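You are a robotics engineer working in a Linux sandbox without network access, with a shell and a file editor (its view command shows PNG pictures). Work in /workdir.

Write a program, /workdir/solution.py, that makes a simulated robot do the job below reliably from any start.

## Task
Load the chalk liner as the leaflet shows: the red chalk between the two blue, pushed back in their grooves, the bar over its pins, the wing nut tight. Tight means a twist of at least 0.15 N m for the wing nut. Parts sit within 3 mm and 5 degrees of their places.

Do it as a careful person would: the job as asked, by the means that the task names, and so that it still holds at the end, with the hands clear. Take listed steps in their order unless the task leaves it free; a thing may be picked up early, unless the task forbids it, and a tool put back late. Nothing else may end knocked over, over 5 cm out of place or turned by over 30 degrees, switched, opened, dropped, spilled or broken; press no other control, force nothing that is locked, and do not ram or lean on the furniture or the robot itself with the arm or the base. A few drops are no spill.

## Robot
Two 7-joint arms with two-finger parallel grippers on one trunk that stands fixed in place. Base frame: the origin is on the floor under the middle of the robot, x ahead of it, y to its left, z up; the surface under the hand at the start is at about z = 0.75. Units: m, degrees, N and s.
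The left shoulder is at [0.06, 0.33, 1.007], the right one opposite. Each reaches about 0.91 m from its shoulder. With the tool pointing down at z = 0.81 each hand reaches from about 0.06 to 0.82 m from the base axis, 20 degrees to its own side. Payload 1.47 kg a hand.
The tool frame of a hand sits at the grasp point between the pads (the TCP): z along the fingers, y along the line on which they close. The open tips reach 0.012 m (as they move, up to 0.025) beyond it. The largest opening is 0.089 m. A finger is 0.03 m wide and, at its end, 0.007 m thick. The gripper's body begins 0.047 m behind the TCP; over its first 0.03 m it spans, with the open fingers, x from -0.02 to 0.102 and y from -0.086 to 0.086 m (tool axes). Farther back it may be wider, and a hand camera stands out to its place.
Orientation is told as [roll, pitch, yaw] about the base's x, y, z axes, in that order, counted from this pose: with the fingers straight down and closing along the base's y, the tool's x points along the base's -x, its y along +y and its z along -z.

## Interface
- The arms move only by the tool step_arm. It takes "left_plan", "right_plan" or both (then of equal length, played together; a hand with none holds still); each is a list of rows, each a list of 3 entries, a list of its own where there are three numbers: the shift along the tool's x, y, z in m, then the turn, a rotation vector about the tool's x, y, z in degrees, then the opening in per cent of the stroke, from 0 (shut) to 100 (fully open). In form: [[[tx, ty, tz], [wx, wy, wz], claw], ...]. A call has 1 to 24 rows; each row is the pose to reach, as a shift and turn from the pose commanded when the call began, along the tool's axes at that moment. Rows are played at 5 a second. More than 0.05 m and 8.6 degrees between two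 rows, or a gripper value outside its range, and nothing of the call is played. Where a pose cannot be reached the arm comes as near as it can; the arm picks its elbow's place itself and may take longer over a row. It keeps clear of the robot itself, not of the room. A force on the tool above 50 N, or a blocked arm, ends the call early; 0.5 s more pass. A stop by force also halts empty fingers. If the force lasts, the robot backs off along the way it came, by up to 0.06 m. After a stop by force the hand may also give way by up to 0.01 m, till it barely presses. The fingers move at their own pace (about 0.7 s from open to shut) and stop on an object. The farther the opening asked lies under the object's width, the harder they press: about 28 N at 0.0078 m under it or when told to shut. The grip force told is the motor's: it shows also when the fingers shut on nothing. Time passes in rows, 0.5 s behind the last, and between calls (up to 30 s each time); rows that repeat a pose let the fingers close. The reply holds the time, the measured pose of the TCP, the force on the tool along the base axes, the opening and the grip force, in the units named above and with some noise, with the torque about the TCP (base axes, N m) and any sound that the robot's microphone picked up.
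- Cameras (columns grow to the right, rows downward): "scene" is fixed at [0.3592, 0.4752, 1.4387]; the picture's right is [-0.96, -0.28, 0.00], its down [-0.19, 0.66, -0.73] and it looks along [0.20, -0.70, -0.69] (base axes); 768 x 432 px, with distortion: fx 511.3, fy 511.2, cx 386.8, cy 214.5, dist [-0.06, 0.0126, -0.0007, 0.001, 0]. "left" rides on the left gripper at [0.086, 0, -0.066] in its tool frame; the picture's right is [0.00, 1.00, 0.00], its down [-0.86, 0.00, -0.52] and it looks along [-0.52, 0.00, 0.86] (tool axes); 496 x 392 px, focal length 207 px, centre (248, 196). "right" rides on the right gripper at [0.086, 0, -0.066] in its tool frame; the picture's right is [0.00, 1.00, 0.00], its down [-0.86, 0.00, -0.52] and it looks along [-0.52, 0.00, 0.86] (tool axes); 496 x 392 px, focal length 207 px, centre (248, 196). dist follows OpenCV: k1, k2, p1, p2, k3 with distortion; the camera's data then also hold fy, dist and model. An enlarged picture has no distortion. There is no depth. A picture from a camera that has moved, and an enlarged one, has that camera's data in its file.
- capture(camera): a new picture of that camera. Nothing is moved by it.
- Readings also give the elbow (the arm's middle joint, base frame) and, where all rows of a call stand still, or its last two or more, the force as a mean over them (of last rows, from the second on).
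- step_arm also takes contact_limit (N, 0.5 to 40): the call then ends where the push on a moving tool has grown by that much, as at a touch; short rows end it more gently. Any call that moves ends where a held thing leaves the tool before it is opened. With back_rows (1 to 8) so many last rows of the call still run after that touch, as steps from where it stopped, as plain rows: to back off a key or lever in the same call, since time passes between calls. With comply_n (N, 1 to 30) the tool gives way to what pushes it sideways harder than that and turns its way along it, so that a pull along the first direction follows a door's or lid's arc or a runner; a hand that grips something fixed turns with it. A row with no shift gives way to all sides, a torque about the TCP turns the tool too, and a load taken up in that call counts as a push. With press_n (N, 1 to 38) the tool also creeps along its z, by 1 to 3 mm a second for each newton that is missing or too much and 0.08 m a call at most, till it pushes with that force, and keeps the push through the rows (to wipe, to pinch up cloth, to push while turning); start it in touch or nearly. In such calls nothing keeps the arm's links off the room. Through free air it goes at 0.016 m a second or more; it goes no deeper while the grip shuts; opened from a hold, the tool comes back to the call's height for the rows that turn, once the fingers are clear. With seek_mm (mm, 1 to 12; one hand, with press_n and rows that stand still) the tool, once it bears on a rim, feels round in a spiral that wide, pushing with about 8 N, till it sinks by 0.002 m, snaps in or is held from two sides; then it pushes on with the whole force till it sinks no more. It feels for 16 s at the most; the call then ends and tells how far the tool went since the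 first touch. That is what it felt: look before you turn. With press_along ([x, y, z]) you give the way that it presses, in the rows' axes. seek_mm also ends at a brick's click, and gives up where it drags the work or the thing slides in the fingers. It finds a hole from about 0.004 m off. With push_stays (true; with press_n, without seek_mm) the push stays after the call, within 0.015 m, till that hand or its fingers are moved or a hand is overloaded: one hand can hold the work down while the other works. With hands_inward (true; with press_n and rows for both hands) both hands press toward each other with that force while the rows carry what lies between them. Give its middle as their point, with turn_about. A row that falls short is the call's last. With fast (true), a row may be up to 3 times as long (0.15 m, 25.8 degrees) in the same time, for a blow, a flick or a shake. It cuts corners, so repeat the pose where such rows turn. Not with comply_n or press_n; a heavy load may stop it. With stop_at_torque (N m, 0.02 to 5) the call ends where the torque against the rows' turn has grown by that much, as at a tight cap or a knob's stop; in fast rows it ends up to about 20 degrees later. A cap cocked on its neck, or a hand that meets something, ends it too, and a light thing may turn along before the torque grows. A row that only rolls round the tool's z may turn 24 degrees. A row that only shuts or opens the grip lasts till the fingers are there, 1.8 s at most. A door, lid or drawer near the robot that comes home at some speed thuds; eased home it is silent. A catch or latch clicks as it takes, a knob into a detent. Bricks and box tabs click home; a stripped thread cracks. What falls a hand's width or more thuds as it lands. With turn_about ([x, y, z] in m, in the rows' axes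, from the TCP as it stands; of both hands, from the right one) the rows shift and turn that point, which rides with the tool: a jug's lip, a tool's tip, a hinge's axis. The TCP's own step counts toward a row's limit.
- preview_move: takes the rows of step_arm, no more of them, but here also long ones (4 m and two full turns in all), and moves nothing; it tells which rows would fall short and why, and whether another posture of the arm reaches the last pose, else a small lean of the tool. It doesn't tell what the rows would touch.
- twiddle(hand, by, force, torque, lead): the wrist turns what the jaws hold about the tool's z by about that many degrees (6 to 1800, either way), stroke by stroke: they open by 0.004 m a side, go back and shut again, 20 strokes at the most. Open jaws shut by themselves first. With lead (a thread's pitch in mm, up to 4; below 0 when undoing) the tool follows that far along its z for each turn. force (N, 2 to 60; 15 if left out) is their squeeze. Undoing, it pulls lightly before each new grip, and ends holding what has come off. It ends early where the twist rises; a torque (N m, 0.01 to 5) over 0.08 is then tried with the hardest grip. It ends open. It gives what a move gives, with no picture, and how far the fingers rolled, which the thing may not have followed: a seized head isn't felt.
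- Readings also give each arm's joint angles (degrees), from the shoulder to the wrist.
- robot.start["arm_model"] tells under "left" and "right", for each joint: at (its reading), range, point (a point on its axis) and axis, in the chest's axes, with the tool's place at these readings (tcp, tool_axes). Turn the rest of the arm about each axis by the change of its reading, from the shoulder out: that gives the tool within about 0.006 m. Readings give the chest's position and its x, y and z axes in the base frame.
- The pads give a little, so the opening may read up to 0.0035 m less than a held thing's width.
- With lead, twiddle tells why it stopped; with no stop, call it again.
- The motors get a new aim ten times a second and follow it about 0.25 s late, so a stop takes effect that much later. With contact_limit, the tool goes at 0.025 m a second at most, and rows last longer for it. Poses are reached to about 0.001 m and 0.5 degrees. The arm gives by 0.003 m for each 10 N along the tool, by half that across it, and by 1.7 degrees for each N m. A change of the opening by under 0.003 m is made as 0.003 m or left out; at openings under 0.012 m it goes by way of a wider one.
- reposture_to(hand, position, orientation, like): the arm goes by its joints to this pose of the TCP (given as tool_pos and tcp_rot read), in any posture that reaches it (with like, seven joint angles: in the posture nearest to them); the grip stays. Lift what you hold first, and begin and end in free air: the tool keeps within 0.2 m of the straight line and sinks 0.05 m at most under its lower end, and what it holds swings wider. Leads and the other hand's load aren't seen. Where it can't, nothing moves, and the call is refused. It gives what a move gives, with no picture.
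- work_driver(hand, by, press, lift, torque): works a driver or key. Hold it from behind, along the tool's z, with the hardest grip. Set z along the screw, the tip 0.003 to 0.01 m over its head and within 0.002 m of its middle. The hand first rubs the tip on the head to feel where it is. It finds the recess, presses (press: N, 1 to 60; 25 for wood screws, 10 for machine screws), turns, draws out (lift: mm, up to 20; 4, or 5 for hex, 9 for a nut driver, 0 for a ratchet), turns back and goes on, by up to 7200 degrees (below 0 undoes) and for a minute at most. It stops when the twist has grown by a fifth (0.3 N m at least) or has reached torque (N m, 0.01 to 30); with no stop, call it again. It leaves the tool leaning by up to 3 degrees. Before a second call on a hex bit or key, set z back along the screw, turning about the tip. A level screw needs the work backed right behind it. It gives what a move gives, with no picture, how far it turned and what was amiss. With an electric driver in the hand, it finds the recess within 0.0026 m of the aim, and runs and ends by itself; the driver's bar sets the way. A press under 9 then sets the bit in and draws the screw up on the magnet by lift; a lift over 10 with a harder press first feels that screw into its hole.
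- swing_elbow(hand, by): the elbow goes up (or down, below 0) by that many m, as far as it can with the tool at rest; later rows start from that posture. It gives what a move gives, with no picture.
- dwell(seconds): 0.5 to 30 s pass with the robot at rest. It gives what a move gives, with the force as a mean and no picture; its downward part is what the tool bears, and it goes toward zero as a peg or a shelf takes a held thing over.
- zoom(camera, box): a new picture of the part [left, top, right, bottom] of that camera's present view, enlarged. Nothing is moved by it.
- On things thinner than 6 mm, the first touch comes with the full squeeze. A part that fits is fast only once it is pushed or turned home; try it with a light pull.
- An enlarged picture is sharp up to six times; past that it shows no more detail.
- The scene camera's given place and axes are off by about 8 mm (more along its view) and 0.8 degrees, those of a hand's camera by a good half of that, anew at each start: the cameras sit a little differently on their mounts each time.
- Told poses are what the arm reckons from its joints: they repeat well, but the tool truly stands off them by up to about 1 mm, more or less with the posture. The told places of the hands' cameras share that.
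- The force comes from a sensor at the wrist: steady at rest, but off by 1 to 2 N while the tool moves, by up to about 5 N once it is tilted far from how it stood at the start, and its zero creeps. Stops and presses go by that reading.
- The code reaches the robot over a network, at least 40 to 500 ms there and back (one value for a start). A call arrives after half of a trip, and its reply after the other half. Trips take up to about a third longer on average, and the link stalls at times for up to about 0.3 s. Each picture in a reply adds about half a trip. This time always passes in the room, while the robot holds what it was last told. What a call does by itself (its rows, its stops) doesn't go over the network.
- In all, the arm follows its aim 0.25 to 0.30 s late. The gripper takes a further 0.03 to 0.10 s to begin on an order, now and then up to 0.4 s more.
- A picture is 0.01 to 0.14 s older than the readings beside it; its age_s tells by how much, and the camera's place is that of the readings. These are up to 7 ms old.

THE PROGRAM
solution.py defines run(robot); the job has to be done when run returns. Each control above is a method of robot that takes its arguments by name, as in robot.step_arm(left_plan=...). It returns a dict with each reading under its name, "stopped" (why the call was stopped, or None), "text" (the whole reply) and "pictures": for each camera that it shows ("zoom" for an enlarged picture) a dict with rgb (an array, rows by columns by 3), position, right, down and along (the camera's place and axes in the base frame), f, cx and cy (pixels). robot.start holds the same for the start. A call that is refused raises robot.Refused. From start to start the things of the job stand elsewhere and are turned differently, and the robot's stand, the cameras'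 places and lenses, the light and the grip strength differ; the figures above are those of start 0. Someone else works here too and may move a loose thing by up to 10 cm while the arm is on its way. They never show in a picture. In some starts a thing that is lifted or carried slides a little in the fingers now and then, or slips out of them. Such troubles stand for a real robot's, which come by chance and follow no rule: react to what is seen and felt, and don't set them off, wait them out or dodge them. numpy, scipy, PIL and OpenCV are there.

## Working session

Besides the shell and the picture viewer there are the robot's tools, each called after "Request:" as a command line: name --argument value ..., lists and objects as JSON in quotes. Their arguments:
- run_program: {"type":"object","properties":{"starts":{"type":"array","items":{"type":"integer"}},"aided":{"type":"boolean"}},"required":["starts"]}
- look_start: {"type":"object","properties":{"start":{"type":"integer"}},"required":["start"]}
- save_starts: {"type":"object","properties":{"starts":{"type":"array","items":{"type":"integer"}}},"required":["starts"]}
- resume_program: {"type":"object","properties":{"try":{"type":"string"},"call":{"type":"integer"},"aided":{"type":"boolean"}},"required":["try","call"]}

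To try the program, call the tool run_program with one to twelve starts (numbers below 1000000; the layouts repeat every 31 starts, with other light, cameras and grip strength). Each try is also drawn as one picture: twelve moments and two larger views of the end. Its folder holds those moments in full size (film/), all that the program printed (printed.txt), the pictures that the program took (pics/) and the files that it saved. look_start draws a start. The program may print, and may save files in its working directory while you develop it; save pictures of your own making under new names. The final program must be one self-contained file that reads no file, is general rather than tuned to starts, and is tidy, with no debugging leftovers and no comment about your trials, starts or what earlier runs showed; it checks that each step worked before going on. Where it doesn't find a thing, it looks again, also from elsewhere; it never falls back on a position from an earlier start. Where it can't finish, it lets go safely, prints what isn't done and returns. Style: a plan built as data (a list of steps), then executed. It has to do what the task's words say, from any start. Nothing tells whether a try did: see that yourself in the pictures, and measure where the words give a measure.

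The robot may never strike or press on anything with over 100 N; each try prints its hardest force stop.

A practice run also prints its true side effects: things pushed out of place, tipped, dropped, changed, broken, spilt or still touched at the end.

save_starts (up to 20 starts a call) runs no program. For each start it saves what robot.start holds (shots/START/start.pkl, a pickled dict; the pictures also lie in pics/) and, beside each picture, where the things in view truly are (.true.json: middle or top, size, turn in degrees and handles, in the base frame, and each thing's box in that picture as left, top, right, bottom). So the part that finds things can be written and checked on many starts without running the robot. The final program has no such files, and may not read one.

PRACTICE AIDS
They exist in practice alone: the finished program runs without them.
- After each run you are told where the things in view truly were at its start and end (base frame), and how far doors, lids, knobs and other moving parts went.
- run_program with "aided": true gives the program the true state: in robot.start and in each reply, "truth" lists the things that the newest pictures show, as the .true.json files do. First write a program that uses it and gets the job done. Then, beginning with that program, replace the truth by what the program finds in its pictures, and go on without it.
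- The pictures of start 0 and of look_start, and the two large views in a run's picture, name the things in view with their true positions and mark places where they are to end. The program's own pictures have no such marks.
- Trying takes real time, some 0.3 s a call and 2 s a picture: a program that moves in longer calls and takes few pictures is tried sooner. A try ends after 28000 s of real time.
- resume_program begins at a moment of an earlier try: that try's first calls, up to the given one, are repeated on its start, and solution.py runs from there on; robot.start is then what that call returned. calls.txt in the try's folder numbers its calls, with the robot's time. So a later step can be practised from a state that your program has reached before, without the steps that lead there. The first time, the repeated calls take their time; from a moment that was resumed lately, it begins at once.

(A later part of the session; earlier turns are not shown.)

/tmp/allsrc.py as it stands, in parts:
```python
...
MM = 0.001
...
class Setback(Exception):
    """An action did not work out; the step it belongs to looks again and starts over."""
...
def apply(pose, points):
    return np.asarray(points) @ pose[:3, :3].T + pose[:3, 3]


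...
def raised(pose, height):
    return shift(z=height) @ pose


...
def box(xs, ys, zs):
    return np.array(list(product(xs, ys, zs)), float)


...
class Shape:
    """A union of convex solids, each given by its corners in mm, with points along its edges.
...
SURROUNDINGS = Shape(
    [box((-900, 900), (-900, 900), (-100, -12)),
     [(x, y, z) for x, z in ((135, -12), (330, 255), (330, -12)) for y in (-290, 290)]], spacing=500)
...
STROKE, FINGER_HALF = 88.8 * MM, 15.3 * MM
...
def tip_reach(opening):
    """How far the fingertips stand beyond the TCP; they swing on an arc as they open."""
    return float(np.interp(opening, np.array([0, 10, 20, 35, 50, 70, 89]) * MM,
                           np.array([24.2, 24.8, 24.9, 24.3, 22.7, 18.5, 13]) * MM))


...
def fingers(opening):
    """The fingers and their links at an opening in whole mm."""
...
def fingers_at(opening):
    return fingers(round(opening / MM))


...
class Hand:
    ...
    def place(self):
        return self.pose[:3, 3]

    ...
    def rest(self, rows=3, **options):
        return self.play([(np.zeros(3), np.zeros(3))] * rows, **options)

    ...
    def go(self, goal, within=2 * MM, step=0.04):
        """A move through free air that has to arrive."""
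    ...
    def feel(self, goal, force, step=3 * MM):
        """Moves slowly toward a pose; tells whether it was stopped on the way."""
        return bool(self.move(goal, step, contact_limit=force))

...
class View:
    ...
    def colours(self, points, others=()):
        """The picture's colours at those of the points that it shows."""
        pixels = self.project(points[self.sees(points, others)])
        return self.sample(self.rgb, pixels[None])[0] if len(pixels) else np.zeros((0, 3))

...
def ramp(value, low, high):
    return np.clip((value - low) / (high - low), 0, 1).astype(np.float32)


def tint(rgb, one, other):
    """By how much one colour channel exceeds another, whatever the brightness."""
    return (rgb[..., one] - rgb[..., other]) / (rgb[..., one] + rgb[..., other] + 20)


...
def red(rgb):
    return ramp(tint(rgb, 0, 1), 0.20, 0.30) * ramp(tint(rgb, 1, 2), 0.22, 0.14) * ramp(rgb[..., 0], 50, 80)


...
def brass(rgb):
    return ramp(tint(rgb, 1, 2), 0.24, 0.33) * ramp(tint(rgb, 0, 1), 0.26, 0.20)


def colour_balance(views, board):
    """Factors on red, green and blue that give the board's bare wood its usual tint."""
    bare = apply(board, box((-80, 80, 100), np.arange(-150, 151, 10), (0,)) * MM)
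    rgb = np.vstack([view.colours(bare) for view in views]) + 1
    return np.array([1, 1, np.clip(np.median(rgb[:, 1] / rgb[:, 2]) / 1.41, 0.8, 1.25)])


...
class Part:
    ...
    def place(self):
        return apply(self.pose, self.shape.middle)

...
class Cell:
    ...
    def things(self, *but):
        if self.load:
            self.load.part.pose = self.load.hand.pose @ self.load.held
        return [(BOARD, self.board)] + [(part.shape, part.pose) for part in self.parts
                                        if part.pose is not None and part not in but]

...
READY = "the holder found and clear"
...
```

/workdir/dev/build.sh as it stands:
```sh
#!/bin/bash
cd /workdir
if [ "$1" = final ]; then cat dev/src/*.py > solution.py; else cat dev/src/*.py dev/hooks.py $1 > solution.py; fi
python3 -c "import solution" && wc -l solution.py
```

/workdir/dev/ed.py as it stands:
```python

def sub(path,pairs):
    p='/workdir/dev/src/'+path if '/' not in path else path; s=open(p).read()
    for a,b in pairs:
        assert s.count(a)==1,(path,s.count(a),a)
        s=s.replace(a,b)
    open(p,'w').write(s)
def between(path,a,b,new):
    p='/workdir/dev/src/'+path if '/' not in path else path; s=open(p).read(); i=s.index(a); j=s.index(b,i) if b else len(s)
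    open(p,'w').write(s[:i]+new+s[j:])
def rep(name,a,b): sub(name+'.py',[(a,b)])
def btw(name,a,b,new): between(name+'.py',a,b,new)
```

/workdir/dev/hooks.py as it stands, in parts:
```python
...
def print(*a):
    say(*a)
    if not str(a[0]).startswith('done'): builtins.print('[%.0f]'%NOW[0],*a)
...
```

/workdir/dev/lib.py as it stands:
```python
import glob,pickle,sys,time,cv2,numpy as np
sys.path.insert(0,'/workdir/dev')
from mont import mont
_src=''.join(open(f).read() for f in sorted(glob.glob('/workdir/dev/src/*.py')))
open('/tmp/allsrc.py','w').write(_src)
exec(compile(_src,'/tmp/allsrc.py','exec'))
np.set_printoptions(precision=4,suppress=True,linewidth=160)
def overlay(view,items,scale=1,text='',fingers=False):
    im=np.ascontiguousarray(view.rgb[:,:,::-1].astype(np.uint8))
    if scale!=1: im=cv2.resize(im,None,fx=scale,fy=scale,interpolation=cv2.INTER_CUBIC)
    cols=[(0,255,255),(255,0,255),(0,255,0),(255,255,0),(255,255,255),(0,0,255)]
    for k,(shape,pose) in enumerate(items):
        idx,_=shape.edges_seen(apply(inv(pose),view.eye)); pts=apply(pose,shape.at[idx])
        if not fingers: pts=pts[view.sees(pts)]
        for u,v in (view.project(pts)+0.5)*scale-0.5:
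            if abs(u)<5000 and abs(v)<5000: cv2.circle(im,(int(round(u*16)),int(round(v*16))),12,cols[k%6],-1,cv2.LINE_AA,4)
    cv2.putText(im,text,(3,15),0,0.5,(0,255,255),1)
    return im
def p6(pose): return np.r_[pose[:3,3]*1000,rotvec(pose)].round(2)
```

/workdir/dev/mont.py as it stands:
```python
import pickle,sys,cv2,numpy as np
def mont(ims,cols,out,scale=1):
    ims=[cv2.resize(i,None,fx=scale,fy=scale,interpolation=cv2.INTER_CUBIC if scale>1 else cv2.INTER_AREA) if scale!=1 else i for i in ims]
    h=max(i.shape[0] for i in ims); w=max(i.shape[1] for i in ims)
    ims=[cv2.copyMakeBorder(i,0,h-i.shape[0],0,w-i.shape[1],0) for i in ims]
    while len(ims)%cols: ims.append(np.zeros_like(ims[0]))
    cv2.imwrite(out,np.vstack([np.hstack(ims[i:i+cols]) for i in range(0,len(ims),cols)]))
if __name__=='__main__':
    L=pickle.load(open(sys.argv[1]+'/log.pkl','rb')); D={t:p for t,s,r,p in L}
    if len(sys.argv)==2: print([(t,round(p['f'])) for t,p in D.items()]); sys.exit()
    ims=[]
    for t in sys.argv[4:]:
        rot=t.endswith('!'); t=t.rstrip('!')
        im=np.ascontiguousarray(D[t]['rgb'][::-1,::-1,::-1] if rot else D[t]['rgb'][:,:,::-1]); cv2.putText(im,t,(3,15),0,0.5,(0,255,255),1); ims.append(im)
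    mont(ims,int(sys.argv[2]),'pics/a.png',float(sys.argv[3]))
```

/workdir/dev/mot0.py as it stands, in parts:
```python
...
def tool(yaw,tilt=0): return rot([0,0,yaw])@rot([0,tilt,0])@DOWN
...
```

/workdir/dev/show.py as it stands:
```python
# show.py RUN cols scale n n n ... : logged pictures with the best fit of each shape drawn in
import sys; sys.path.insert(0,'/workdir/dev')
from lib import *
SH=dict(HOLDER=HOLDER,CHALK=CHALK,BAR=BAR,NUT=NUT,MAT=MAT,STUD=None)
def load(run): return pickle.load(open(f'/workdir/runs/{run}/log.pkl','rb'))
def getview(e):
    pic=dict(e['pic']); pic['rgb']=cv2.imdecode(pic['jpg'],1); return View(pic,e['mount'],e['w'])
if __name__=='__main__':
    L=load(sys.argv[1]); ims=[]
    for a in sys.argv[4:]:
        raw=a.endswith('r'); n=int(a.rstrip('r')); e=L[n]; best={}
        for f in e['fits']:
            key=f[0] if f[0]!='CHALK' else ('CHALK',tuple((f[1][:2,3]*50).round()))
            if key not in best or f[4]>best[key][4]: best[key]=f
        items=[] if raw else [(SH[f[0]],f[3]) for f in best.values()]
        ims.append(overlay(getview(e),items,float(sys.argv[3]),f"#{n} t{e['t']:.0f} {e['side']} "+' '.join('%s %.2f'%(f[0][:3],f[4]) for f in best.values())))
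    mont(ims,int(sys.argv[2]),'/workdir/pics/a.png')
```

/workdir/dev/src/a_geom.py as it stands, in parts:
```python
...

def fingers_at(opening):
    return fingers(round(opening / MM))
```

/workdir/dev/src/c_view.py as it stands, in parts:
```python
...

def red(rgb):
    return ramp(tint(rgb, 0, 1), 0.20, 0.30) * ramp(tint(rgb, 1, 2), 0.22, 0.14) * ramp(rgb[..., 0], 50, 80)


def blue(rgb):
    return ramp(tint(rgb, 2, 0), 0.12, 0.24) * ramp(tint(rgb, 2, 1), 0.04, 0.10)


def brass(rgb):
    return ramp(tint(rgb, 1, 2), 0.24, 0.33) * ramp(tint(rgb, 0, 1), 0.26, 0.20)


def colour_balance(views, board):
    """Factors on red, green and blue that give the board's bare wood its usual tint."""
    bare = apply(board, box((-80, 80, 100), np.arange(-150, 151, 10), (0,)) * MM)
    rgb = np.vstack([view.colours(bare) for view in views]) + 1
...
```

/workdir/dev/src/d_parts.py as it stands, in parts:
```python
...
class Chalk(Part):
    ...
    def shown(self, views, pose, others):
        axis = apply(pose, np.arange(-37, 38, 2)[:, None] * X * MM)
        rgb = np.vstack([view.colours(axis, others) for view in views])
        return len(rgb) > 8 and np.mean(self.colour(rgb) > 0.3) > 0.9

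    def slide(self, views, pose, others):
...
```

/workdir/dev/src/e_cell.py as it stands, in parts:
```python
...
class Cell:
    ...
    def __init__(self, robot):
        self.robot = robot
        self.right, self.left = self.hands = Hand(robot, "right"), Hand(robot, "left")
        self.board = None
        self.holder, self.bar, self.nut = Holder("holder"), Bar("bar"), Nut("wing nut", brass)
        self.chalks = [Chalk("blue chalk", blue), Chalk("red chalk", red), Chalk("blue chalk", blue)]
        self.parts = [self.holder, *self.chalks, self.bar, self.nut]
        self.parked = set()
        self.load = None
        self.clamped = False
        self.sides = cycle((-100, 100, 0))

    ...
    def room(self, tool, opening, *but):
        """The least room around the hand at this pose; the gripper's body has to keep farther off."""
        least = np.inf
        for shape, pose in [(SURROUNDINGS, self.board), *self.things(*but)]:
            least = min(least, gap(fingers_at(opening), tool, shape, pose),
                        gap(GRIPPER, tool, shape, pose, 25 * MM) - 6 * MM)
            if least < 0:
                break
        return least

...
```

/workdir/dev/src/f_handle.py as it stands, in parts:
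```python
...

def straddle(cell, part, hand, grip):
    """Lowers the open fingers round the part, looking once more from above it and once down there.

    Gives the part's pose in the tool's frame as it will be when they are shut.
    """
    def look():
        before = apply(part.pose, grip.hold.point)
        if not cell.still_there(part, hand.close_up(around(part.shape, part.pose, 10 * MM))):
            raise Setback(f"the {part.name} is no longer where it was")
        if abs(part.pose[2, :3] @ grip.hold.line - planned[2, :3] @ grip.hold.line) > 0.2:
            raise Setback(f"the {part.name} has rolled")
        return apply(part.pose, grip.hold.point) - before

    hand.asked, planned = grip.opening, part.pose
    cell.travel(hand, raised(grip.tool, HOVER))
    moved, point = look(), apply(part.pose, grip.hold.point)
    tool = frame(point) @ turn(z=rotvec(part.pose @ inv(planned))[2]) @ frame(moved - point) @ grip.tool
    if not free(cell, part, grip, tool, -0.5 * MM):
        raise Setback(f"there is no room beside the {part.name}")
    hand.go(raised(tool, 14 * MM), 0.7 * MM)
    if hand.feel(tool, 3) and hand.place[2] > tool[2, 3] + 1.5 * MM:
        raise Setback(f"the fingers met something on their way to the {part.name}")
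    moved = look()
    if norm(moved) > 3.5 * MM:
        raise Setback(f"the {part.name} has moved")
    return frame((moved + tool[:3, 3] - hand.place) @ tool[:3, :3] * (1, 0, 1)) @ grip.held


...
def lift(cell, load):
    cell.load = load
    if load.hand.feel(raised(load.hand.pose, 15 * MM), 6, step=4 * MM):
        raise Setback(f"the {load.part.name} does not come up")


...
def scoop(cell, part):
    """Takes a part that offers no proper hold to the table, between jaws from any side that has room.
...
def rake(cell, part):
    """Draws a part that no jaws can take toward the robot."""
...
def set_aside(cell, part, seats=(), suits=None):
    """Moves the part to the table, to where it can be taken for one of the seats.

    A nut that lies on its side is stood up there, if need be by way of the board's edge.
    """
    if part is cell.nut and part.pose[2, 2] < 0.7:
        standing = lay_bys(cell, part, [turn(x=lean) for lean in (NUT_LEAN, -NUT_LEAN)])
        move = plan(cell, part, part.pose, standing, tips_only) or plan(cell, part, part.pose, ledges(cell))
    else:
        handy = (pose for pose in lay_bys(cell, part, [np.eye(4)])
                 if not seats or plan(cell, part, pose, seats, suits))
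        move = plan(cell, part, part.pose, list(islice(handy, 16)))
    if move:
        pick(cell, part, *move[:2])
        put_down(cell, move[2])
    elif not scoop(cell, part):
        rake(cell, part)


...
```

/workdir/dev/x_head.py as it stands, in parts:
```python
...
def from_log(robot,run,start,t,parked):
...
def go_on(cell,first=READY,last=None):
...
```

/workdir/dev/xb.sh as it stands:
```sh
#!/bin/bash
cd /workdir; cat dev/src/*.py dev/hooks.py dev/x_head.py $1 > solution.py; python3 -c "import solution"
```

```bash
cd /workdir; grep -v on_holder runs/050_start36/trace.txt | awk -F'[][]' '$2>150 && $2<212' | cut -c1-220; echo; grep -v on_holder runs/050_start40/trace.txt | awk -F'[][]' '$2>105 && $2<280' | cut -c1-200
```

```text
[ 155.5]   see red chalk #28 True score 0.86 n 124 moved [ 0.3 -0.4  0.1] at 629.8 -336.1 775.2 0.3 -0.3 89.6
[ 159.1]   see red chalk #29 True score 0.79 n 134 moved [ 0.3 -0.   0.1] at 630.1 -336.1 775.3 0.4 -0.4 89.6
[ 162.1]   held #30 45.7 -0.2 18.5 0.8 179.9 -0.0 score ['0.77', '0.77'] w 10.1 [-25.  36.  34. 102. -24.  51. 110.]
[ 164.8] STOP right stopped in row 6 (right hand): the held thing left the tool; the commanded pose is now the measured one at [ 641.1 -278.3  826.4] F [-0.2 -0.2  0.3] M [ 0.04 -0.03  0.  ]
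[ 164.8]   setback: the right hand was stopped: stopped in row 6 (right hand): the held thing left the tool; the commanded pose is now the measured one
[ 164.8] == make_safe ()
[ 167.3]   confirm red chalk #31 False best 0.00 629.8 -335.9 790.6 0.6 -0.0 90.0
[ 174.5]   confirm red chalk #34 True best 0.69 687.3 -437.3 755.3 -0.3 0.1 133.3
[ 174.5] == ready_holder ()
[ 178.0]   confirm holder #35 True best 0.80 674.4 -125.1 763.2 -0.4 -0.0 -0.0
[ 178.0] done: the holder found and clear
[ 178.0] == seat_chalk (2,)
[ 180.4]   see holder #36 score 0.74 n 649 moved [0.4 0.3 0.1] at 674.8 -124.8 763.3 -0.4 0.0 0.0
[ 180.4]   see blue chalk #36 True score 0.69 n 137 moved [-0.1 -0.   0.3] at 709.9 -187.4 778.3 -0.0 -0.0 -91.0
[ 180.4] done: a blue chalk back in the far groove
[ 180.4] == seat_chalk (1,)
[ 183.0]   confirm red chalk #37 True best 0.69 687.2 -436.8 755.1 -0.0 0.0 133.2
[ 183.0] pick red chalk right cost 0.40 w 10.0 tool [ 706.4 -457.2  776.7] z [ 0.  0. -1.] x [-0.68  0.73  0.  ] held 28.0 0.0 21.6 -180.0 -0.0 -0.1 [-53.  47.  55.  88. -40.  66. -30.]
[ 188.7]   see red chalk #38 True score 0.70 n 136 moved [0.5 1.1 0. ] at 687.7 -435.7 755.1 -0.4 0.2 133.2
[ 191.8] STOP right stopped in row 3 (right hand): the force on the tool changed by as much as was asked; the commanded pose now l at [ 707.1 -456.7  790.8] F [-0.5  0.1  1.3] M [-0.02  0.04 -0.02]
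[ 191.8]   setback: the fingers met something on their way to the red chalk
[ 191.8] == make_safe ()
[ 193.3] == ready_holder ()
[ 197.3]   confirm holder #39 True best 0.75 674.5 -124.9 763.7 -0.3 -0.2 -0.1
[ 197.3] done: the holder found and clear
[ 197.3] == seat_chalk (2,)
[ 199.5]   see holder #40 score 0.73 n 662 moved [-0.1  0.1 -0.3] at 674.4 -124.8 763.4 -0.4 -0.2 -0.1
[ 199.5]   see blue chalk #40 True score 0.80 n 100 moved [-0.1  0.4 -0. ] at 709.2 -187.1 778.5 -0.1 -0.1 -90.4
[ 199.5] done: a blue chalk back in the far groove
[ 199.5] == seat_chalk (1,)
[ 202.2]   confirm red chalk #41 True best 0.73 687.2 -435.7 755.2 -0.3 0.1 133.3
[ 202.2] pick red chalk right cost 0.40 w 10.0 tool [ 706.4 -456.1  776.9] z [ 0.  0. -1.] x [-0.69  0.73  0.  ] held 28.0 0.0 21.7 180.0 -0.0 0.4 [ -44.   61.   59.   66.  -50.   78. -110.]
[ 205.7]   see red chalk #42 True score 0.71 n 136 moved [-0.1  0.2 -0. ] at 687.1 -435.5 755.1 -0.4 0.2 133.3
[ 208.8] STOP right stopped in row 2 (right hand): the force on the tool changed by as much as was asked; the commanded pose now l at [ 705.5 -456.8  791.1] F [-0.4  0.3  1.1] M [-0.03 -0.02 -0.01]
[ 208.8]   setback: the fingers met something on their way to the red chalk
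[ 208.8] == make_safe ()
[ 210.2] == ready_holder ()

[ 106.4]   confirm holder #8 True best 0.74 575.0 -75.4 763.8 -0.5 -0.0 -0.2
[ 106.4] done: the holder found and clear
[ 106.4] == seat_chalk (2,)
[ 108.8]   confirm blue chalk #9 True best 0.73 575.7 -285.2 775.2 -0.1 0.1 89.7
[ 108.8] pick blue chalk right cost 0.61 w 10.0 tool [ 576.  -239.2  793.4] z [ 0.  0. -1.] x [-0.01 -1.    0.  ] held 46.0 0.0 18.2 -0.0 -179.8 -0.0 [-24.  18.  36. 114. -13.  52.  99.]
[ 112.3]   see blue chalk #10 True score 0.79 n 136 moved [ 0.1  0.3 -0. ] at 575.8 -284.9 775.2 -0.1 0.1 89.7
[ 116.1]   see blue chalk #11 True score 0.74 n 134 moved [-0.1  0.3 -0. ] at 575.8 -284.6 775.2 -0.1 0.1 89.8
[ 119.1]   held #12 45.4 -0.1 19.6 -0.4 179.3 0.0 score ['0.81', '0.81'] w 9.5 [-19.  26.  31. 115. -19.  44. 113.]
[ 127.8]   setback: the holder is no longer where it was
[ 127.8] == make_safe ()
[ 138.4] STOP right stopped in row 14 (right hand): the force on the tool changed by as much as was asked; the commanded pose now  at [415.7  30.8 775.4] F [-0.1  0.1  0.3] M [0.   0.02 0.  ]
[ 141.1] == ready_holder ()
[ 147.1]   confirm holder #15 True best 0.72 554.9 -59.0 763.6 -0.5 -0.2 -3.5
[ 147.1] done: the holder found and clear
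[ 147.1] == seat_chalk (2,)
[ 149.2]   confirm blue chalk #16 True best 0.52 416.8 80.0 755.5 -0.1 0.1 89.0
[ 149.2] pick blue chalk left cost 0.40 w 10.0 tool [417.3 108.  777. ] z [ 0.  0. -1.] x [-0.02 -1.    0.  ] held 28.0 0.0 21.5 -0.0 -179.9 -0.0 [-112.   49.  112.  117.  -44.   87.  -77.]
[ 161.2]   see blue chalk #17 True score 0.65 n 136 moved [ 1.   0.4 -0.1] at 417.8 80.4 755.4 0.1 -0.1 89.3
[ 164.1]   see blue chalk #18 False score 0.72 n 130 moved [0. 0. 0.] at 417.8 80.4 755.4 0.1 -0.1 89.3
[ 164.1]   setback: the blue chalk is no longer where it was
[ 164.1] == make_safe ()
[ 165.9] == ready_holder ()
[ 169.2]   confirm holder #19 True best 0.73 556.2 -58.6 763.8 -0.6 -0.2 -3.2
[ 169.2] done: the holder found and clear
[ 169.2] == seat_chalk (2,)
[ 171.5]   confirm blue chalk #20 True best 0.58 417.6 80.1 755.4 -0.0 0.0 89.3
[ 171.5] pick blue chalk left cost 0.40 w 10.0 tool [417.9 108.1 777. ] z [ 0.  0. -1.] x [-0.01 -1.    0.  ] held 28.0 0.0 21.6 0.0 -180.0 0.0 [-66.  17.  97. 139. -24.  45. -31.]
[ 174.4]   see blue chalk #21 True score 0.66 n 136 moved [-0.1  0.2  0. ] at 417.4 80.3 755.4 0.1 -0.1 89.2
[ 177.4]   see blue chalk #22 False score 0.68 n 130 moved [0. 0. 0.] at 417.4 80.3 755.4 0.1 -0.1 89.2
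[ 177.4]   setback: the blue chalk is no longer where it was
[ 177.4] == make_safe ()
[ 179.2] == ready_holder ()
[ 182.4]   confirm holder #23 True best 0.72 556.3 -58.6 764.0 -0.7 -0.1 -3.2
[ 182.4] done: the holder found and clear
[ 182.4] == seat_chalk (2,)
[ 185.3]   confirm blue chalk #24 False best 0.59 417.4 80.3 755.4 0.1 -0.1 89.2
[ 194.8]   confirm blue chalk #29 False best 0.61 418.5 79.6 755.4 -0.0 0.0 89.3
[ 205.9]   confirm blue chalk #30 False best 0.72 418.5 79.6 755.4 -0.0 0.0 89.3
[ 233.9]   setback: the blue chalk is nowhere to be seen
[ 233.9] == make_safe ()
[ 233.9] == ready_holder ()
[ 237.7]   confirm holder #47 True best 0.70 555.2 -59.0 763.6 -0.1 -0.4 -3.6
[ 237.7] done: the holder found and clear
[ 237.7] == seat_chalk (2,)
[ 255.4]   confirm blue chalk #54 True best 0.63 416.7 80.1 755.5 0.0 -0.0 88.9
[ 257.8]   confirm blue chalk #55 True best 0.66 416.6 80.1 755.5 -0.0 0.0 89.0
[ 257.8] pick blue chalk left cost 0.40 w 10.0 tool [417.1 108.1 777.1] z [ 0.  0. -1.] x [-0.02 -1.    0.  ] held 28.0 -0.0 21.6 -0.0 -180.0 -0.0 [-101.   69.  117.  116.  -58.  103.  -66.]
[ 269.4]   see blue chalk #56 True score 0.65 n 136 moved [ 1.8  0.8 -0. ] at 418.4 80.9 755.4 0.1 -0.1 89.4
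[ 274.1]   see blue chalk #57 False score 0.73 n 130 moved [0. 0. 0.] at 418.4 80.9 755.4 0.1 -0.1 89.4
[ 274.1]   setback: the blue chalk is no longer where it was
[ 274.1] == make_safe ()
[ 275.9] == ready_holder ()
[ 279.0]   confirm holder #58 True best 0.75 556.7 -58.5 764.0 -0.6 -0.1 -3.1
[ 279.0] done: the holder found and clear
[ 279.0] == seat_chalk (2,)
```

```bash
cd /workdir; python3 dev/show.py 050_start36 3 1.1 32r 33r 37 38 39r 42; cp pics/a.png pics/b.png; python3 dev/show.py 050_start40 3 1.1 16r 17r 18r 24r 29r 30r
```

```text
(no output)
```

View /workdir/pics/b.png

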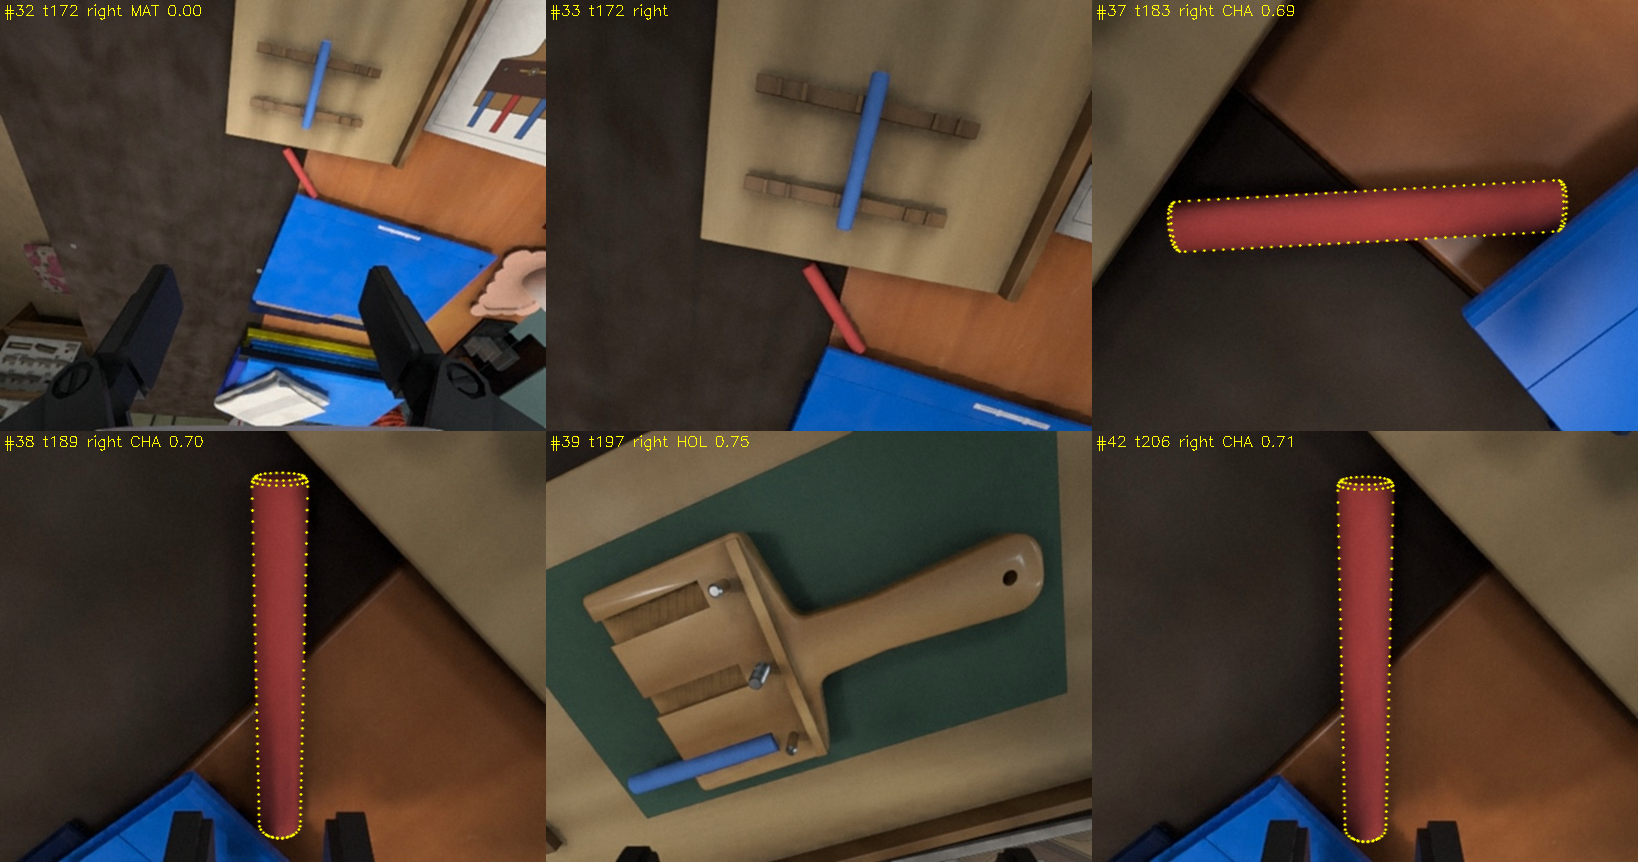

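View /workdir/pics/a.png

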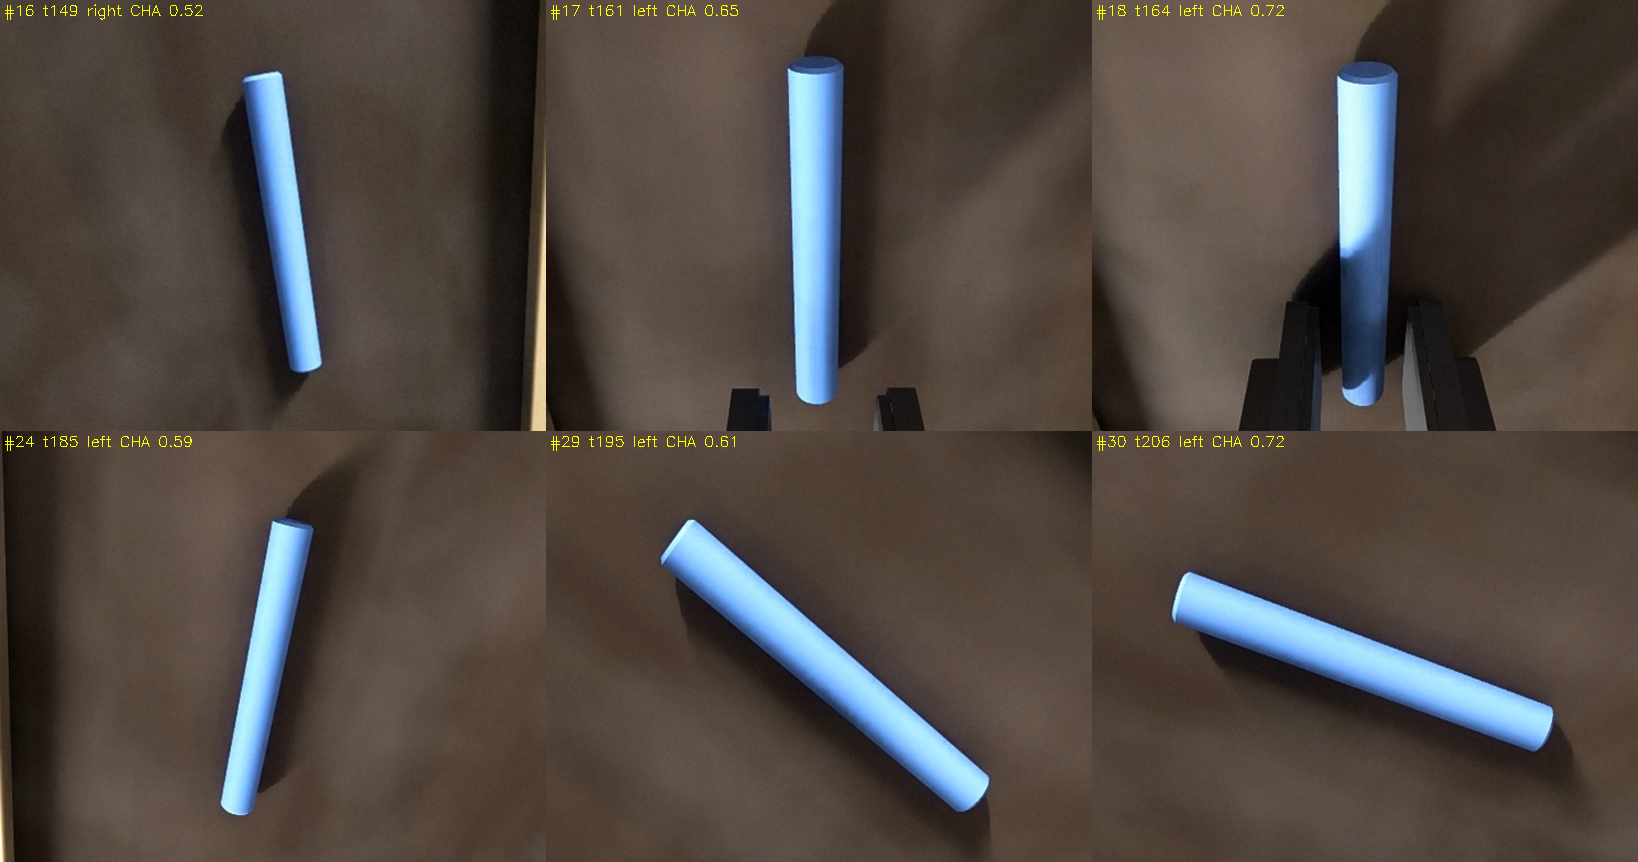

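```bash
cd /workdir; cat dev/lib.py | head -30; cat > dev/t_pale.py <<'EOF'
import sys; sys.path.insert(0,'/workdir/dev')
from show import *
np.set_printoptions(suppress=True,linewidth=200)
L=load('050_start40')
for n in (16,18,24,30):
    e=L[n]; v=getview(e); f=max([f for f in e['fits'] if f[0]=='CHALK'],key=lambda f:f[4])
    for x in (-30,30):
        pts=apply(f[3],np.array([(x,y,0) for y in (-4.5,-3,-1.5,0,1.5,3,4.5)])*MM)
        print(n,x,[tuple(int(k) for k in c) for c in v.colours(pts)])
EOF
python3 dev/t_pale.py
```

```text
import glob,pickle,sys,time,cv2,numpy as np
sys.path.insert(0,'/workdir/dev')
from mont import mont
_src=''.join(open(f).read() for f in sorted(glob.glob('/workdir/dev/src/*.py')))
open('/tmp/allsrc.py','w').write(_src)
exec(compile(_src,'/tmp/allsrc.py','exec'))
np.set_printoptions(precision=4,suppress=True,linewidth=160)
def overlay(view,items,scale=1,text='',fingers=False):
    im=np.ascontiguousarray(view.rgb[:,:,::-1].astype(np.uint8))
    if scale!=1: im=cv2.resize(im,None,fx=scale,fy=scale,interpolation=cv2.INTER_CUBIC)
    cols=[(0,255,255),(255,0,255),(0,255,0),(255,255,0),(255,255,255),(0,0,255)]
    for k,(shape,pose) in enumerate(items):
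        idx,_=shape.edges_seen(apply(inv(pose),view.eye)); pts=apply(pose,shape.at[idx])
        if not fingers: pts=pts[view.sees(pts)]
        for u,v in (view.project(pts)+0.5)*scale-0.5:
            if abs(u)<5000 and abs(v)<5000: cv2.circle(im,(int(round(u*16)),int(round(v*16))),12,cols[k%6],-1,cv2.LINE_AA,4)
    cv2.putText(im,text,(3,15),0,0.5,(0,255,255),1)
    return im
def p6(pose): return np.r_[pose[:3,3]*1000,rotvec(pose)].round(2)
16 -30 [(161, 220, 255), (166, 227, 254), (151, 213, 250), (127, 188, 252), (93, 148, 229), (59, 96, 158), (41, 59, 96)]
16 30 [(158, 217, 252), (170, 228, 255), (153, 214, 254), (128, 191, 253), (91, 151, 234), (57, 92, 153), (42, 62, 99)]
18 -30 [(203, 246, 249), (217, 254, 252), (208, 247, 250), (185, 233, 251), (140, 196, 250), (93, 144, 214), (68, 99, 151)]
18 30 [(17, 28, 46), (25, 38, 61), (30, 45, 71), (32, 51, 78), (37, 55, 84), (33, 48, 71), (27, 39, 59)]
24 -30 [(171, 231, 254), (181, 244, 254), (176, 235, 255), (154, 216, 255), (123, 182, 252), (88, 132, 204), (58, 88, 135)]
24 30 [(170, 228, 254), (179, 240, 254), (173, 233, 255), (151, 214, 255), (122, 182, 253), (84, 130, 200), (65, 88, 133)]
30 -30 [(139, 197, 254), (163, 223, 253), (171, 230, 255), (160, 219, 254), (144, 201, 255), (115, 169, 245), (69, 106, 167)]
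30 30 [(136, 195, 252), (165, 226, 255), (166, 226, 252), (154, 216, 253), (132, 193, 254), (98, 154, 234), (56, 88, 144)]
```

```bash
cd /workdir; cat > /tmp/t_bal.py <<'EOF'
import sys; sys.path.insert(0,'/workdir/dev')
from show import *
out=[]
for r in sorted(glob.glob('/workdir/runs/0[45][09]_start*'))+sorted(glob.glob('/workdir/runs/035_*')):
    try: L=load(r.split('/')[-1])
    except Exception: continue
    if len(L)<9: continue
    b=L[8]['board']
    out.append([round(float(colour_balance([getview({**e,'mount':[x for x in L if x['side']==e['side']][-1]['mount']}) for e in L[k:k+4]],b)[2]),2) for k in (0,4)])
print(out)
EOF
python3 /tmp/t_bal.py
```

```text
[[0.96, 0.96], [1.04, 1.06], [0.98, 0.96], [1.0, 1.04], [1.03, 1.04], [0.96, 0.95], [1.01, 1.0], [0.93, 0.97], [0.99, 0.99], [1.04, 1.05], [0.98, 0.99], [1.01, 1.01], [0.96, 0.96], [0.94, 0.95], [0.91, 0.91], [1.03, 1.02], [0.94, 0.93], [0.89, 0.89], [1.05, 1.03], [0.91, 0.91], [0.97, 0.96], [0.97, 1.0], [1.01, 1.04], [1.02, 0.95]]
```

```bash
cd /workdir; cp -r dev/src /tmp/src_050; cat > /tmp/e3.py <<'EOF'
import sys; sys.path.insert(0,'/workdir/dev')
from ed import *
btw('c_view','def red(rgb):','def brass(rgb):','''def red(rgb):
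    """Red, or the pink that it turns where the picture is overexposed."""
    full = ramp(tint(rgb, 0, 1), 0.20, 0.30) * ramp(tint(rgb, 1, 2), 0.22, 0.14) * ramp(rgb[..., 0], 50, 80)
    pale = ramp(tint(rgb, 0, 1), 0.05, 0.11) * ramp(tint(rgb, 1, 2), 0.11, 0.07) * ramp(rgb[..., 0], 235, 248)
    return np.maximum(full, pale)


def blue(rgb):
    """Blue, or the sky blue that it turns where the picture is overexposed."""
    full = ramp(tint(rgb, 2, 0), 0.12, 0.24) * ramp(tint(rgb, 2, 1), 0.04, 0.10)
    pale = ramp(tint(rgb, 1, 0), 0.035, 0.08) * ramp(rgb[..., 2], 205, 222)
    return np.maximum(full, pale)


''')
rep('d_parts','''        axis = apply(pose, np.arange(-37, 38, 2)[:, None] * X * MM)
        rgb = np.vstack([view.colours(axis, others) for view in views])
        return len(rgb) > 8 and np.mean(self.colour(rgb) > 0.3) > 0.9
''','''        """All along its middle or one side, as the light may wash out the rest."""
        lines = (apply(pose, box(range(-37, 38, 2), (side,), (0,)) * MM) for side in (0, 3.5, -3.5))
        shades = (np.vstack([view.colours(line, others) for view in views]) for line in lines)
        return any(len(rgb) > 8 and np.mean(self.colour(rgb) > 0.3) > 0.9 for rgb in shades)
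''')
rep('a_geom','''def fingers_at(opening):
    return fingers(round(opening / MM))
''','''def fingers_at(opening):
    return fingers(round(opening / MM))


def under_fingertips(opening):
    """The space just beyond the two fingertips."""
    half, tip = FINGER_HALF / MM, tip_reach(opening) / MM
    return Shape([box((-half, half), side * (opening / 2 / MM + np.array([0, 7])), (tip, tip + 25))
                  for side in (-1, 1)], spacing=3)
''')
rep('e_cell','''        self.parked = set()
''','''        self.parked = set()
        self.obstacles = []     # (shape, pose) of unseen things that the fingers have met
''')
rep('e_cell','[(SURROUNDINGS, self.board), *self.things(*but)]','[(SURROUNDINGS, self.board), *self.obstacles, *self.things(*but)]')
rep('f_handle','''    hand.go(raised(tool, 14 * MM), 0.7 * MM)
    if hand.feel(tool, 3) and hand.place[2] > tool[2, 3] + 1.5 * MM:
        raise Setback(f"the fingers met something on their way to the {part.name}")
''','''    descend(cell, hand, raised(tool, 14 * MM), 5)
    hand.go(raised(tool, 14 * MM), 0.7 * MM)
    descend(cell, hand, tool, 3)
''')
rep('f_handle','''def straddle(cell''','''def descend(cell, hand, tool, force):
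    """Feels the way down to a pose; where the fingers meet something, the next plans keep clear."""
    if hand.feel(tool, force) and hand.place[2] > tool[2, 3] + 1.5 * MM:
        cell.obstacles.append((under_fingertips(hand.opening), hand.pose))
        raise Setback("the fingers met something on their way down")


def straddle(cell''')
rep('f_handle','''    cell.load = load
    if load''','''    cell.load, cell.obstacles = load, []
    if load''')
rep('f_handle','''    elif not scoop(cell, part):
        rake(cell, part)''','''    elif not scoop(cell, part):
        cell.obstacles = []
        rake(cell, part)''')
EOF
python3 /tmp/e3.py; dev/build.sh; grep -n " 164.8 s\| 174.5 s" runs/050_start36/calls.txt; grep -n " 141.1 s" runs/050_start40/calls.txt
cat > dev/x11.py <<'EOF'
def _run(robot):
    t=robot.start['time']
    if t>160: cell=from_log(robot,'050_start36',5,178,['left'])
    else: cell=from_log(robot,'050_start40',9,147,['left'])
    cell.right.asked=STROKE
    go_on(cell,READY)
EOF
ls shots | tr '\n' ' '; dev/xb.sh dev/x11.py
```

```text
2063 solution.py
106:106 164.8 s step_arm
113:113 174.5 s step_arm
67:67 141.1 s step_arm
0 1 10 11 12 13 14 15 16 17 18 19 2 20 21 22 23 24 25 26 27 28 29 3 30 4 5 6 7 8 9 
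```

Request:
resume_program --try "050_start36" --call 113 --aided true

```text
start 36: the program ran to its end; ended at 444 s after 138 calls; force stops 0; side effects: none; picture: runs/051_start36/film.png
truly, at the start (base frame, m): blue chalk middle [0.676, -0.335, 0.775], turned -90.0 degrees; red chalk middle [0.631, -0.335, 0.775], turned -90.0 degrees; blue chalk middle [0.721, -0.335, 0.775], turned -90.0 degrees; clamp bar middle [0.67, 0.07, 0.774], turned 180.0 degrees; wing nut middle [0.765, 0.07, 0.771], turned -90.0 degrees; liner holder middle [0.675, -0.108, 0.781], turned 180.0 degrees
truly, at the end (base frame, m): blue chalk middle [0.675, -0.335, 0.775], turned -90.0 degrees; red chalk middle [0.688, -0.436, 0.755], turned 133.0 degrees; blue chalk middle [0.71, -0.186, 0.778], turned 90.0 degrees; clamp bar middle [0.67, 0.07, 0.774], turned 180.0 degrees; wing nut middle [0.765, 0.07, 0.771], turned -90.0 degrees; white-clipped folder middle [0.845, -0.595, 0.763], turned -98.0 degrees; manila folder middle [0.829, -0.608, 0.757], turned -97.0 degrees; white-clipped folder cover middle [0.839, -0.607, 0.766], turned to -0.0 degrees (shut 0.0, open 182.0); manila folder cover middle [0.826, -0.62, 0.759], turned to -0.0 degrees (shut 0.0, open 182.0); navy folder middle [0.832, -0.635, 0.752], turned -97.0 degrees; navy folder cover middle [0.827, -0.648, 0.754], turned to -0.0 degrees (shut 0.0, open 182.0); liner holder middle [0.674, -0.107, 0.781], turned -180.0 degrees; liner parts board middle [0.695, -0.13, 0.764], turned -90.0 degrees; liner leaflet middle [0.926, -0.148, 0.883], turned -92.0 degrees; document envelope middle [1.094, -0.334, 0.935], turned -88.0 degrees
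truly, parts that move: stationery drawer slides from 0 (shut) to 270 (open) mm: 0 at the start, 0 to 0 on the way, 0 at the end; white-clipped folder cover turns from 0 (shut) to 182 (open) degrees: -0 at the start, -0 to -0 on the way, -0 at the end; manila folder cover turns from 0 (shut) to 182 (open) degrees: -0 at the start, -0 to -0 on the way, -0 at the end; navy folder cover turns from 0 (shut) to 182 (open) degrees: -0 at the start, -0 to -0 on the way, -0 at the end
[190]   setback: the fingers met something on their way down
[224]   setback: the red chalk is no longer where it was
[256]   setback: the red chalk is no longer where it was
[287]   setback: the red chalk is no longer where it was
[318]   setback: the red chalk is no longer where it was
[351]   setback: the red chalk is no longer where it was
[382]   setback: the red chalk is no longer where it was
[412]   setback: the red chalk is no longer where it was
[442]   setback: the red chalk is no longer where it was
[444] NOT DONE ['the red chalk back in the middle groove', 'a blue chalk back in the near groove', 'the bar over its pins', 'the chalks still right back', 'the wing nut on its thread', 'the chalks not shaken out', 'the wing nut run down', 'the chalks right back before they are clamped', 'the wing nut tight', 'every part seen in its place', 'the hands clear']
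```

Request:
resume_program --try "050_start40" --call 67 --aided true

```text
start 40: the program ran to its end; ended at 828 s after 507 calls; force stops 0; side effects: none; picture: runs/052_start40/film.png
truly, at the start (base frame, m): blue chalk middle [0.576, -0.285, 0.775], turned -90.0 degrees; red chalk middle [0.531, -0.285, 0.775], turned -90.0 degrees; blue chalk middle [0.621, -0.285, 0.775], turned -90.0 degrees; clamp bar middle [0.57, 0.12, 0.774], turned 180.0 degrees; wing nut middle [0.683, 0.137, 0.768], turned -136.0 degrees; liner holder middle [0.575, -0.058, 0.781], turned 180.0 degrees; liner parts board middle [0.595, -0.08, 0.764], turned -90.0 degrees
truly, at the end (base frame, m): blue chalk middle [0.596, -0.124, 0.778], turned 93.0 degrees; red chalk middle [0.561, -0.126, 0.778], turned 93.0 degrees; blue chalk middle [0.526, -0.128, 0.778], turned 93.0 degrees; clamp bar middle [0.559, -0.087, 0.787], turned -177.0 degrees; wing nut middle [0.558, -0.077, 0.8], turned 39.0 degrees; index card middle [0.66, 0.32, 0.751], turned -87.0 degrees; manila folder cover middle [0.726, -0.57, 0.759], turned to -0.0 degrees (shut 0.0, open 182.0); white-clipped folder cover middle [0.739, -0.558, 0.766], turned to -0.0 degrees (shut 0.0, open 182.0); white-clipped folder middle [0.745, -0.545, 0.763], turned -98.0 degrees; navy folder cover middle [0.727, -0.598, 0.754], turned to -0.0 degrees (shut 0.0, open 182.0); navy folder middle [0.732, -0.585, 0.752], turned -97.0 degrees; rubber stamp middle [0.76, 0.33, 0.789], turned -85.0 degrees
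truly, parts that move: manila folder cover turns from 0 (shut) to 182 (open) degrees: -0 at the start, -0 to -0 on the way, -0 at the end; white-clipped folder cover turns from 0 (shut) to 182 (open) degrees: -0 at the start, -0 to -0 on the way, -0 at the end; navy folder cover turns from 0 (shut) to 182 (open) degrees: -0 at the start, -0 to -0 on the way, -0 at the end; stationery drawer slides from 0 (shut) to 270 (open) mm: 0 at the start, 0 to 0 on the way, 0 at the end
[238]   setback: the right hand was stopped: stopped in row 11 (right hand): the held thing left the tool; the commanded pose is now the measured one
```

```bash
cd /workdir; grep -v on_holder runs/051_start36/trace.txt | awk -F'[][]' '$2>188 && $2<258' | cut -c1-240
```

```text
[ 190.0] STOP right stopped in row 2 (right hand): the force on the tool changed by as much as was asked; the commanded pose now l at [ 705.9 -454.9  791. ] F [-0.7  0.3  1.4] M [-0.06  0.03  0.  ]
[ 190.0]   setback: the fingers met something on their way down
[ 190.0] == make_safe ()
[ 191.5] == ready_holder ()
[ 196.1]   confirm holder #4 True best 0.75 674.3 -124.8 763.6 -0.3 -0.1 -0.1
[ 196.1] done: the holder found and clear
[ 196.1] == seat_chalk (2,)
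[ 197.5]   see holder #5 score 0.72 n 645 moved [ 1.7 -1.8 -0.2] at 676.0 -126.6 763.4 -0.4 -0.2 -0.3
[ 197.5]   see blue chalk #5 True score 0.78 n 100 moved [ 0.   0.4 -0.2] at 710.6 -189.1 778.5 -0.2 -0.2 -90.7
[ 197.5] done: a blue chalk back in the far groove
[ 197.5] == seat_chalk (1,)
[ 200.1]   confirm red chalk #6 True best 0.75 687.4 -437.3 755.2 -0.3 0.1 133.1
[ 200.1] pick red chalk right cost 0.72 w 10.0 tool [ 680.2 -429.6  776.8] z [ 0.  0. -1.] x [ 0.68 -0.73  0.  ] held 10.5 -0.0 21.6 0.0 -179.8 0.0 [ -44.   61.   59.   66.  -50.   77. -111.]
[ 218.6]   see red chalk #7 True score 0.64 n 136 moved [-0.3  1.2  0. ] at 687.1 -436.1 755.2 0.6 -0.3 133.3
[ 224.1]   see red chalk #8 False score 0.42 n 130 moved [0. 0. 0.] at 687.1 -436.1 755.2 0.6 -0.3 133.3
[ 224.1]   setback: the red chalk is no longer where it was
[ 224.1] == make_safe ()
[ 225.9] == ready_holder ()
[ 230.6]   confirm holder #9 True best 0.73 674.2 -125.5 763.8 -0.3 0.3 0.1
[ 230.6] done: the holder found and clear
[ 230.6] == seat_chalk (2,)
[ 232.0]   see holder #10 score 0.73 n 729 moved [ 1.3 -1.3 -0.1] at 675.5 -126.8 763.7 -0.3 0.4 -0.0
[ 232.0]   see blue chalk #10 True score 0.75 n 126 moved [-0.3 -0.1  0.5] at 710.3 -189.2 778.8 -0.1 -0.1 -90.9
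[ 232.0] done: a blue chalk back in the far groove
[ 232.0] == seat_chalk (1,)
[ 235.2]   confirm red chalk #11 True best 0.65 687.0 -436.6 755.3 0.5 -0.2 133.3
[ 235.2] pick red chalk right cost 0.72 w 10.0 tool [ 679.8 -429.   776.9] z [ 0.  0. -1.] x [ 0.69 -0.73  0.  ] held 10.5 0.0 21.6 -0.0 179.5 0.0 [-38.  38.  40.  92. -27.  60.  49.]
[ 250.5]   see red chalk #12 True score 0.66 n 136 moved [-0.2  1.2 -0.2] at 686.8 -435.4 755.1 -0.1 0.0 133.3
[ 256.0]   see red chalk #13 False score 0.41 n 130 moved [0. 0. 0.] at 686.8 -435.4 755.1 -0.1 0.0 133.3
[ 256.0]   setback: the red chalk is no longer where it was
[ 256.0] == make_safe ()
[ 257.8] == ready_holder ()
```

```bash
cd /workdir; python3 dev/show.py 051_start36 2 1.5 7 8 8r 13r
```

```text
(no output)
```

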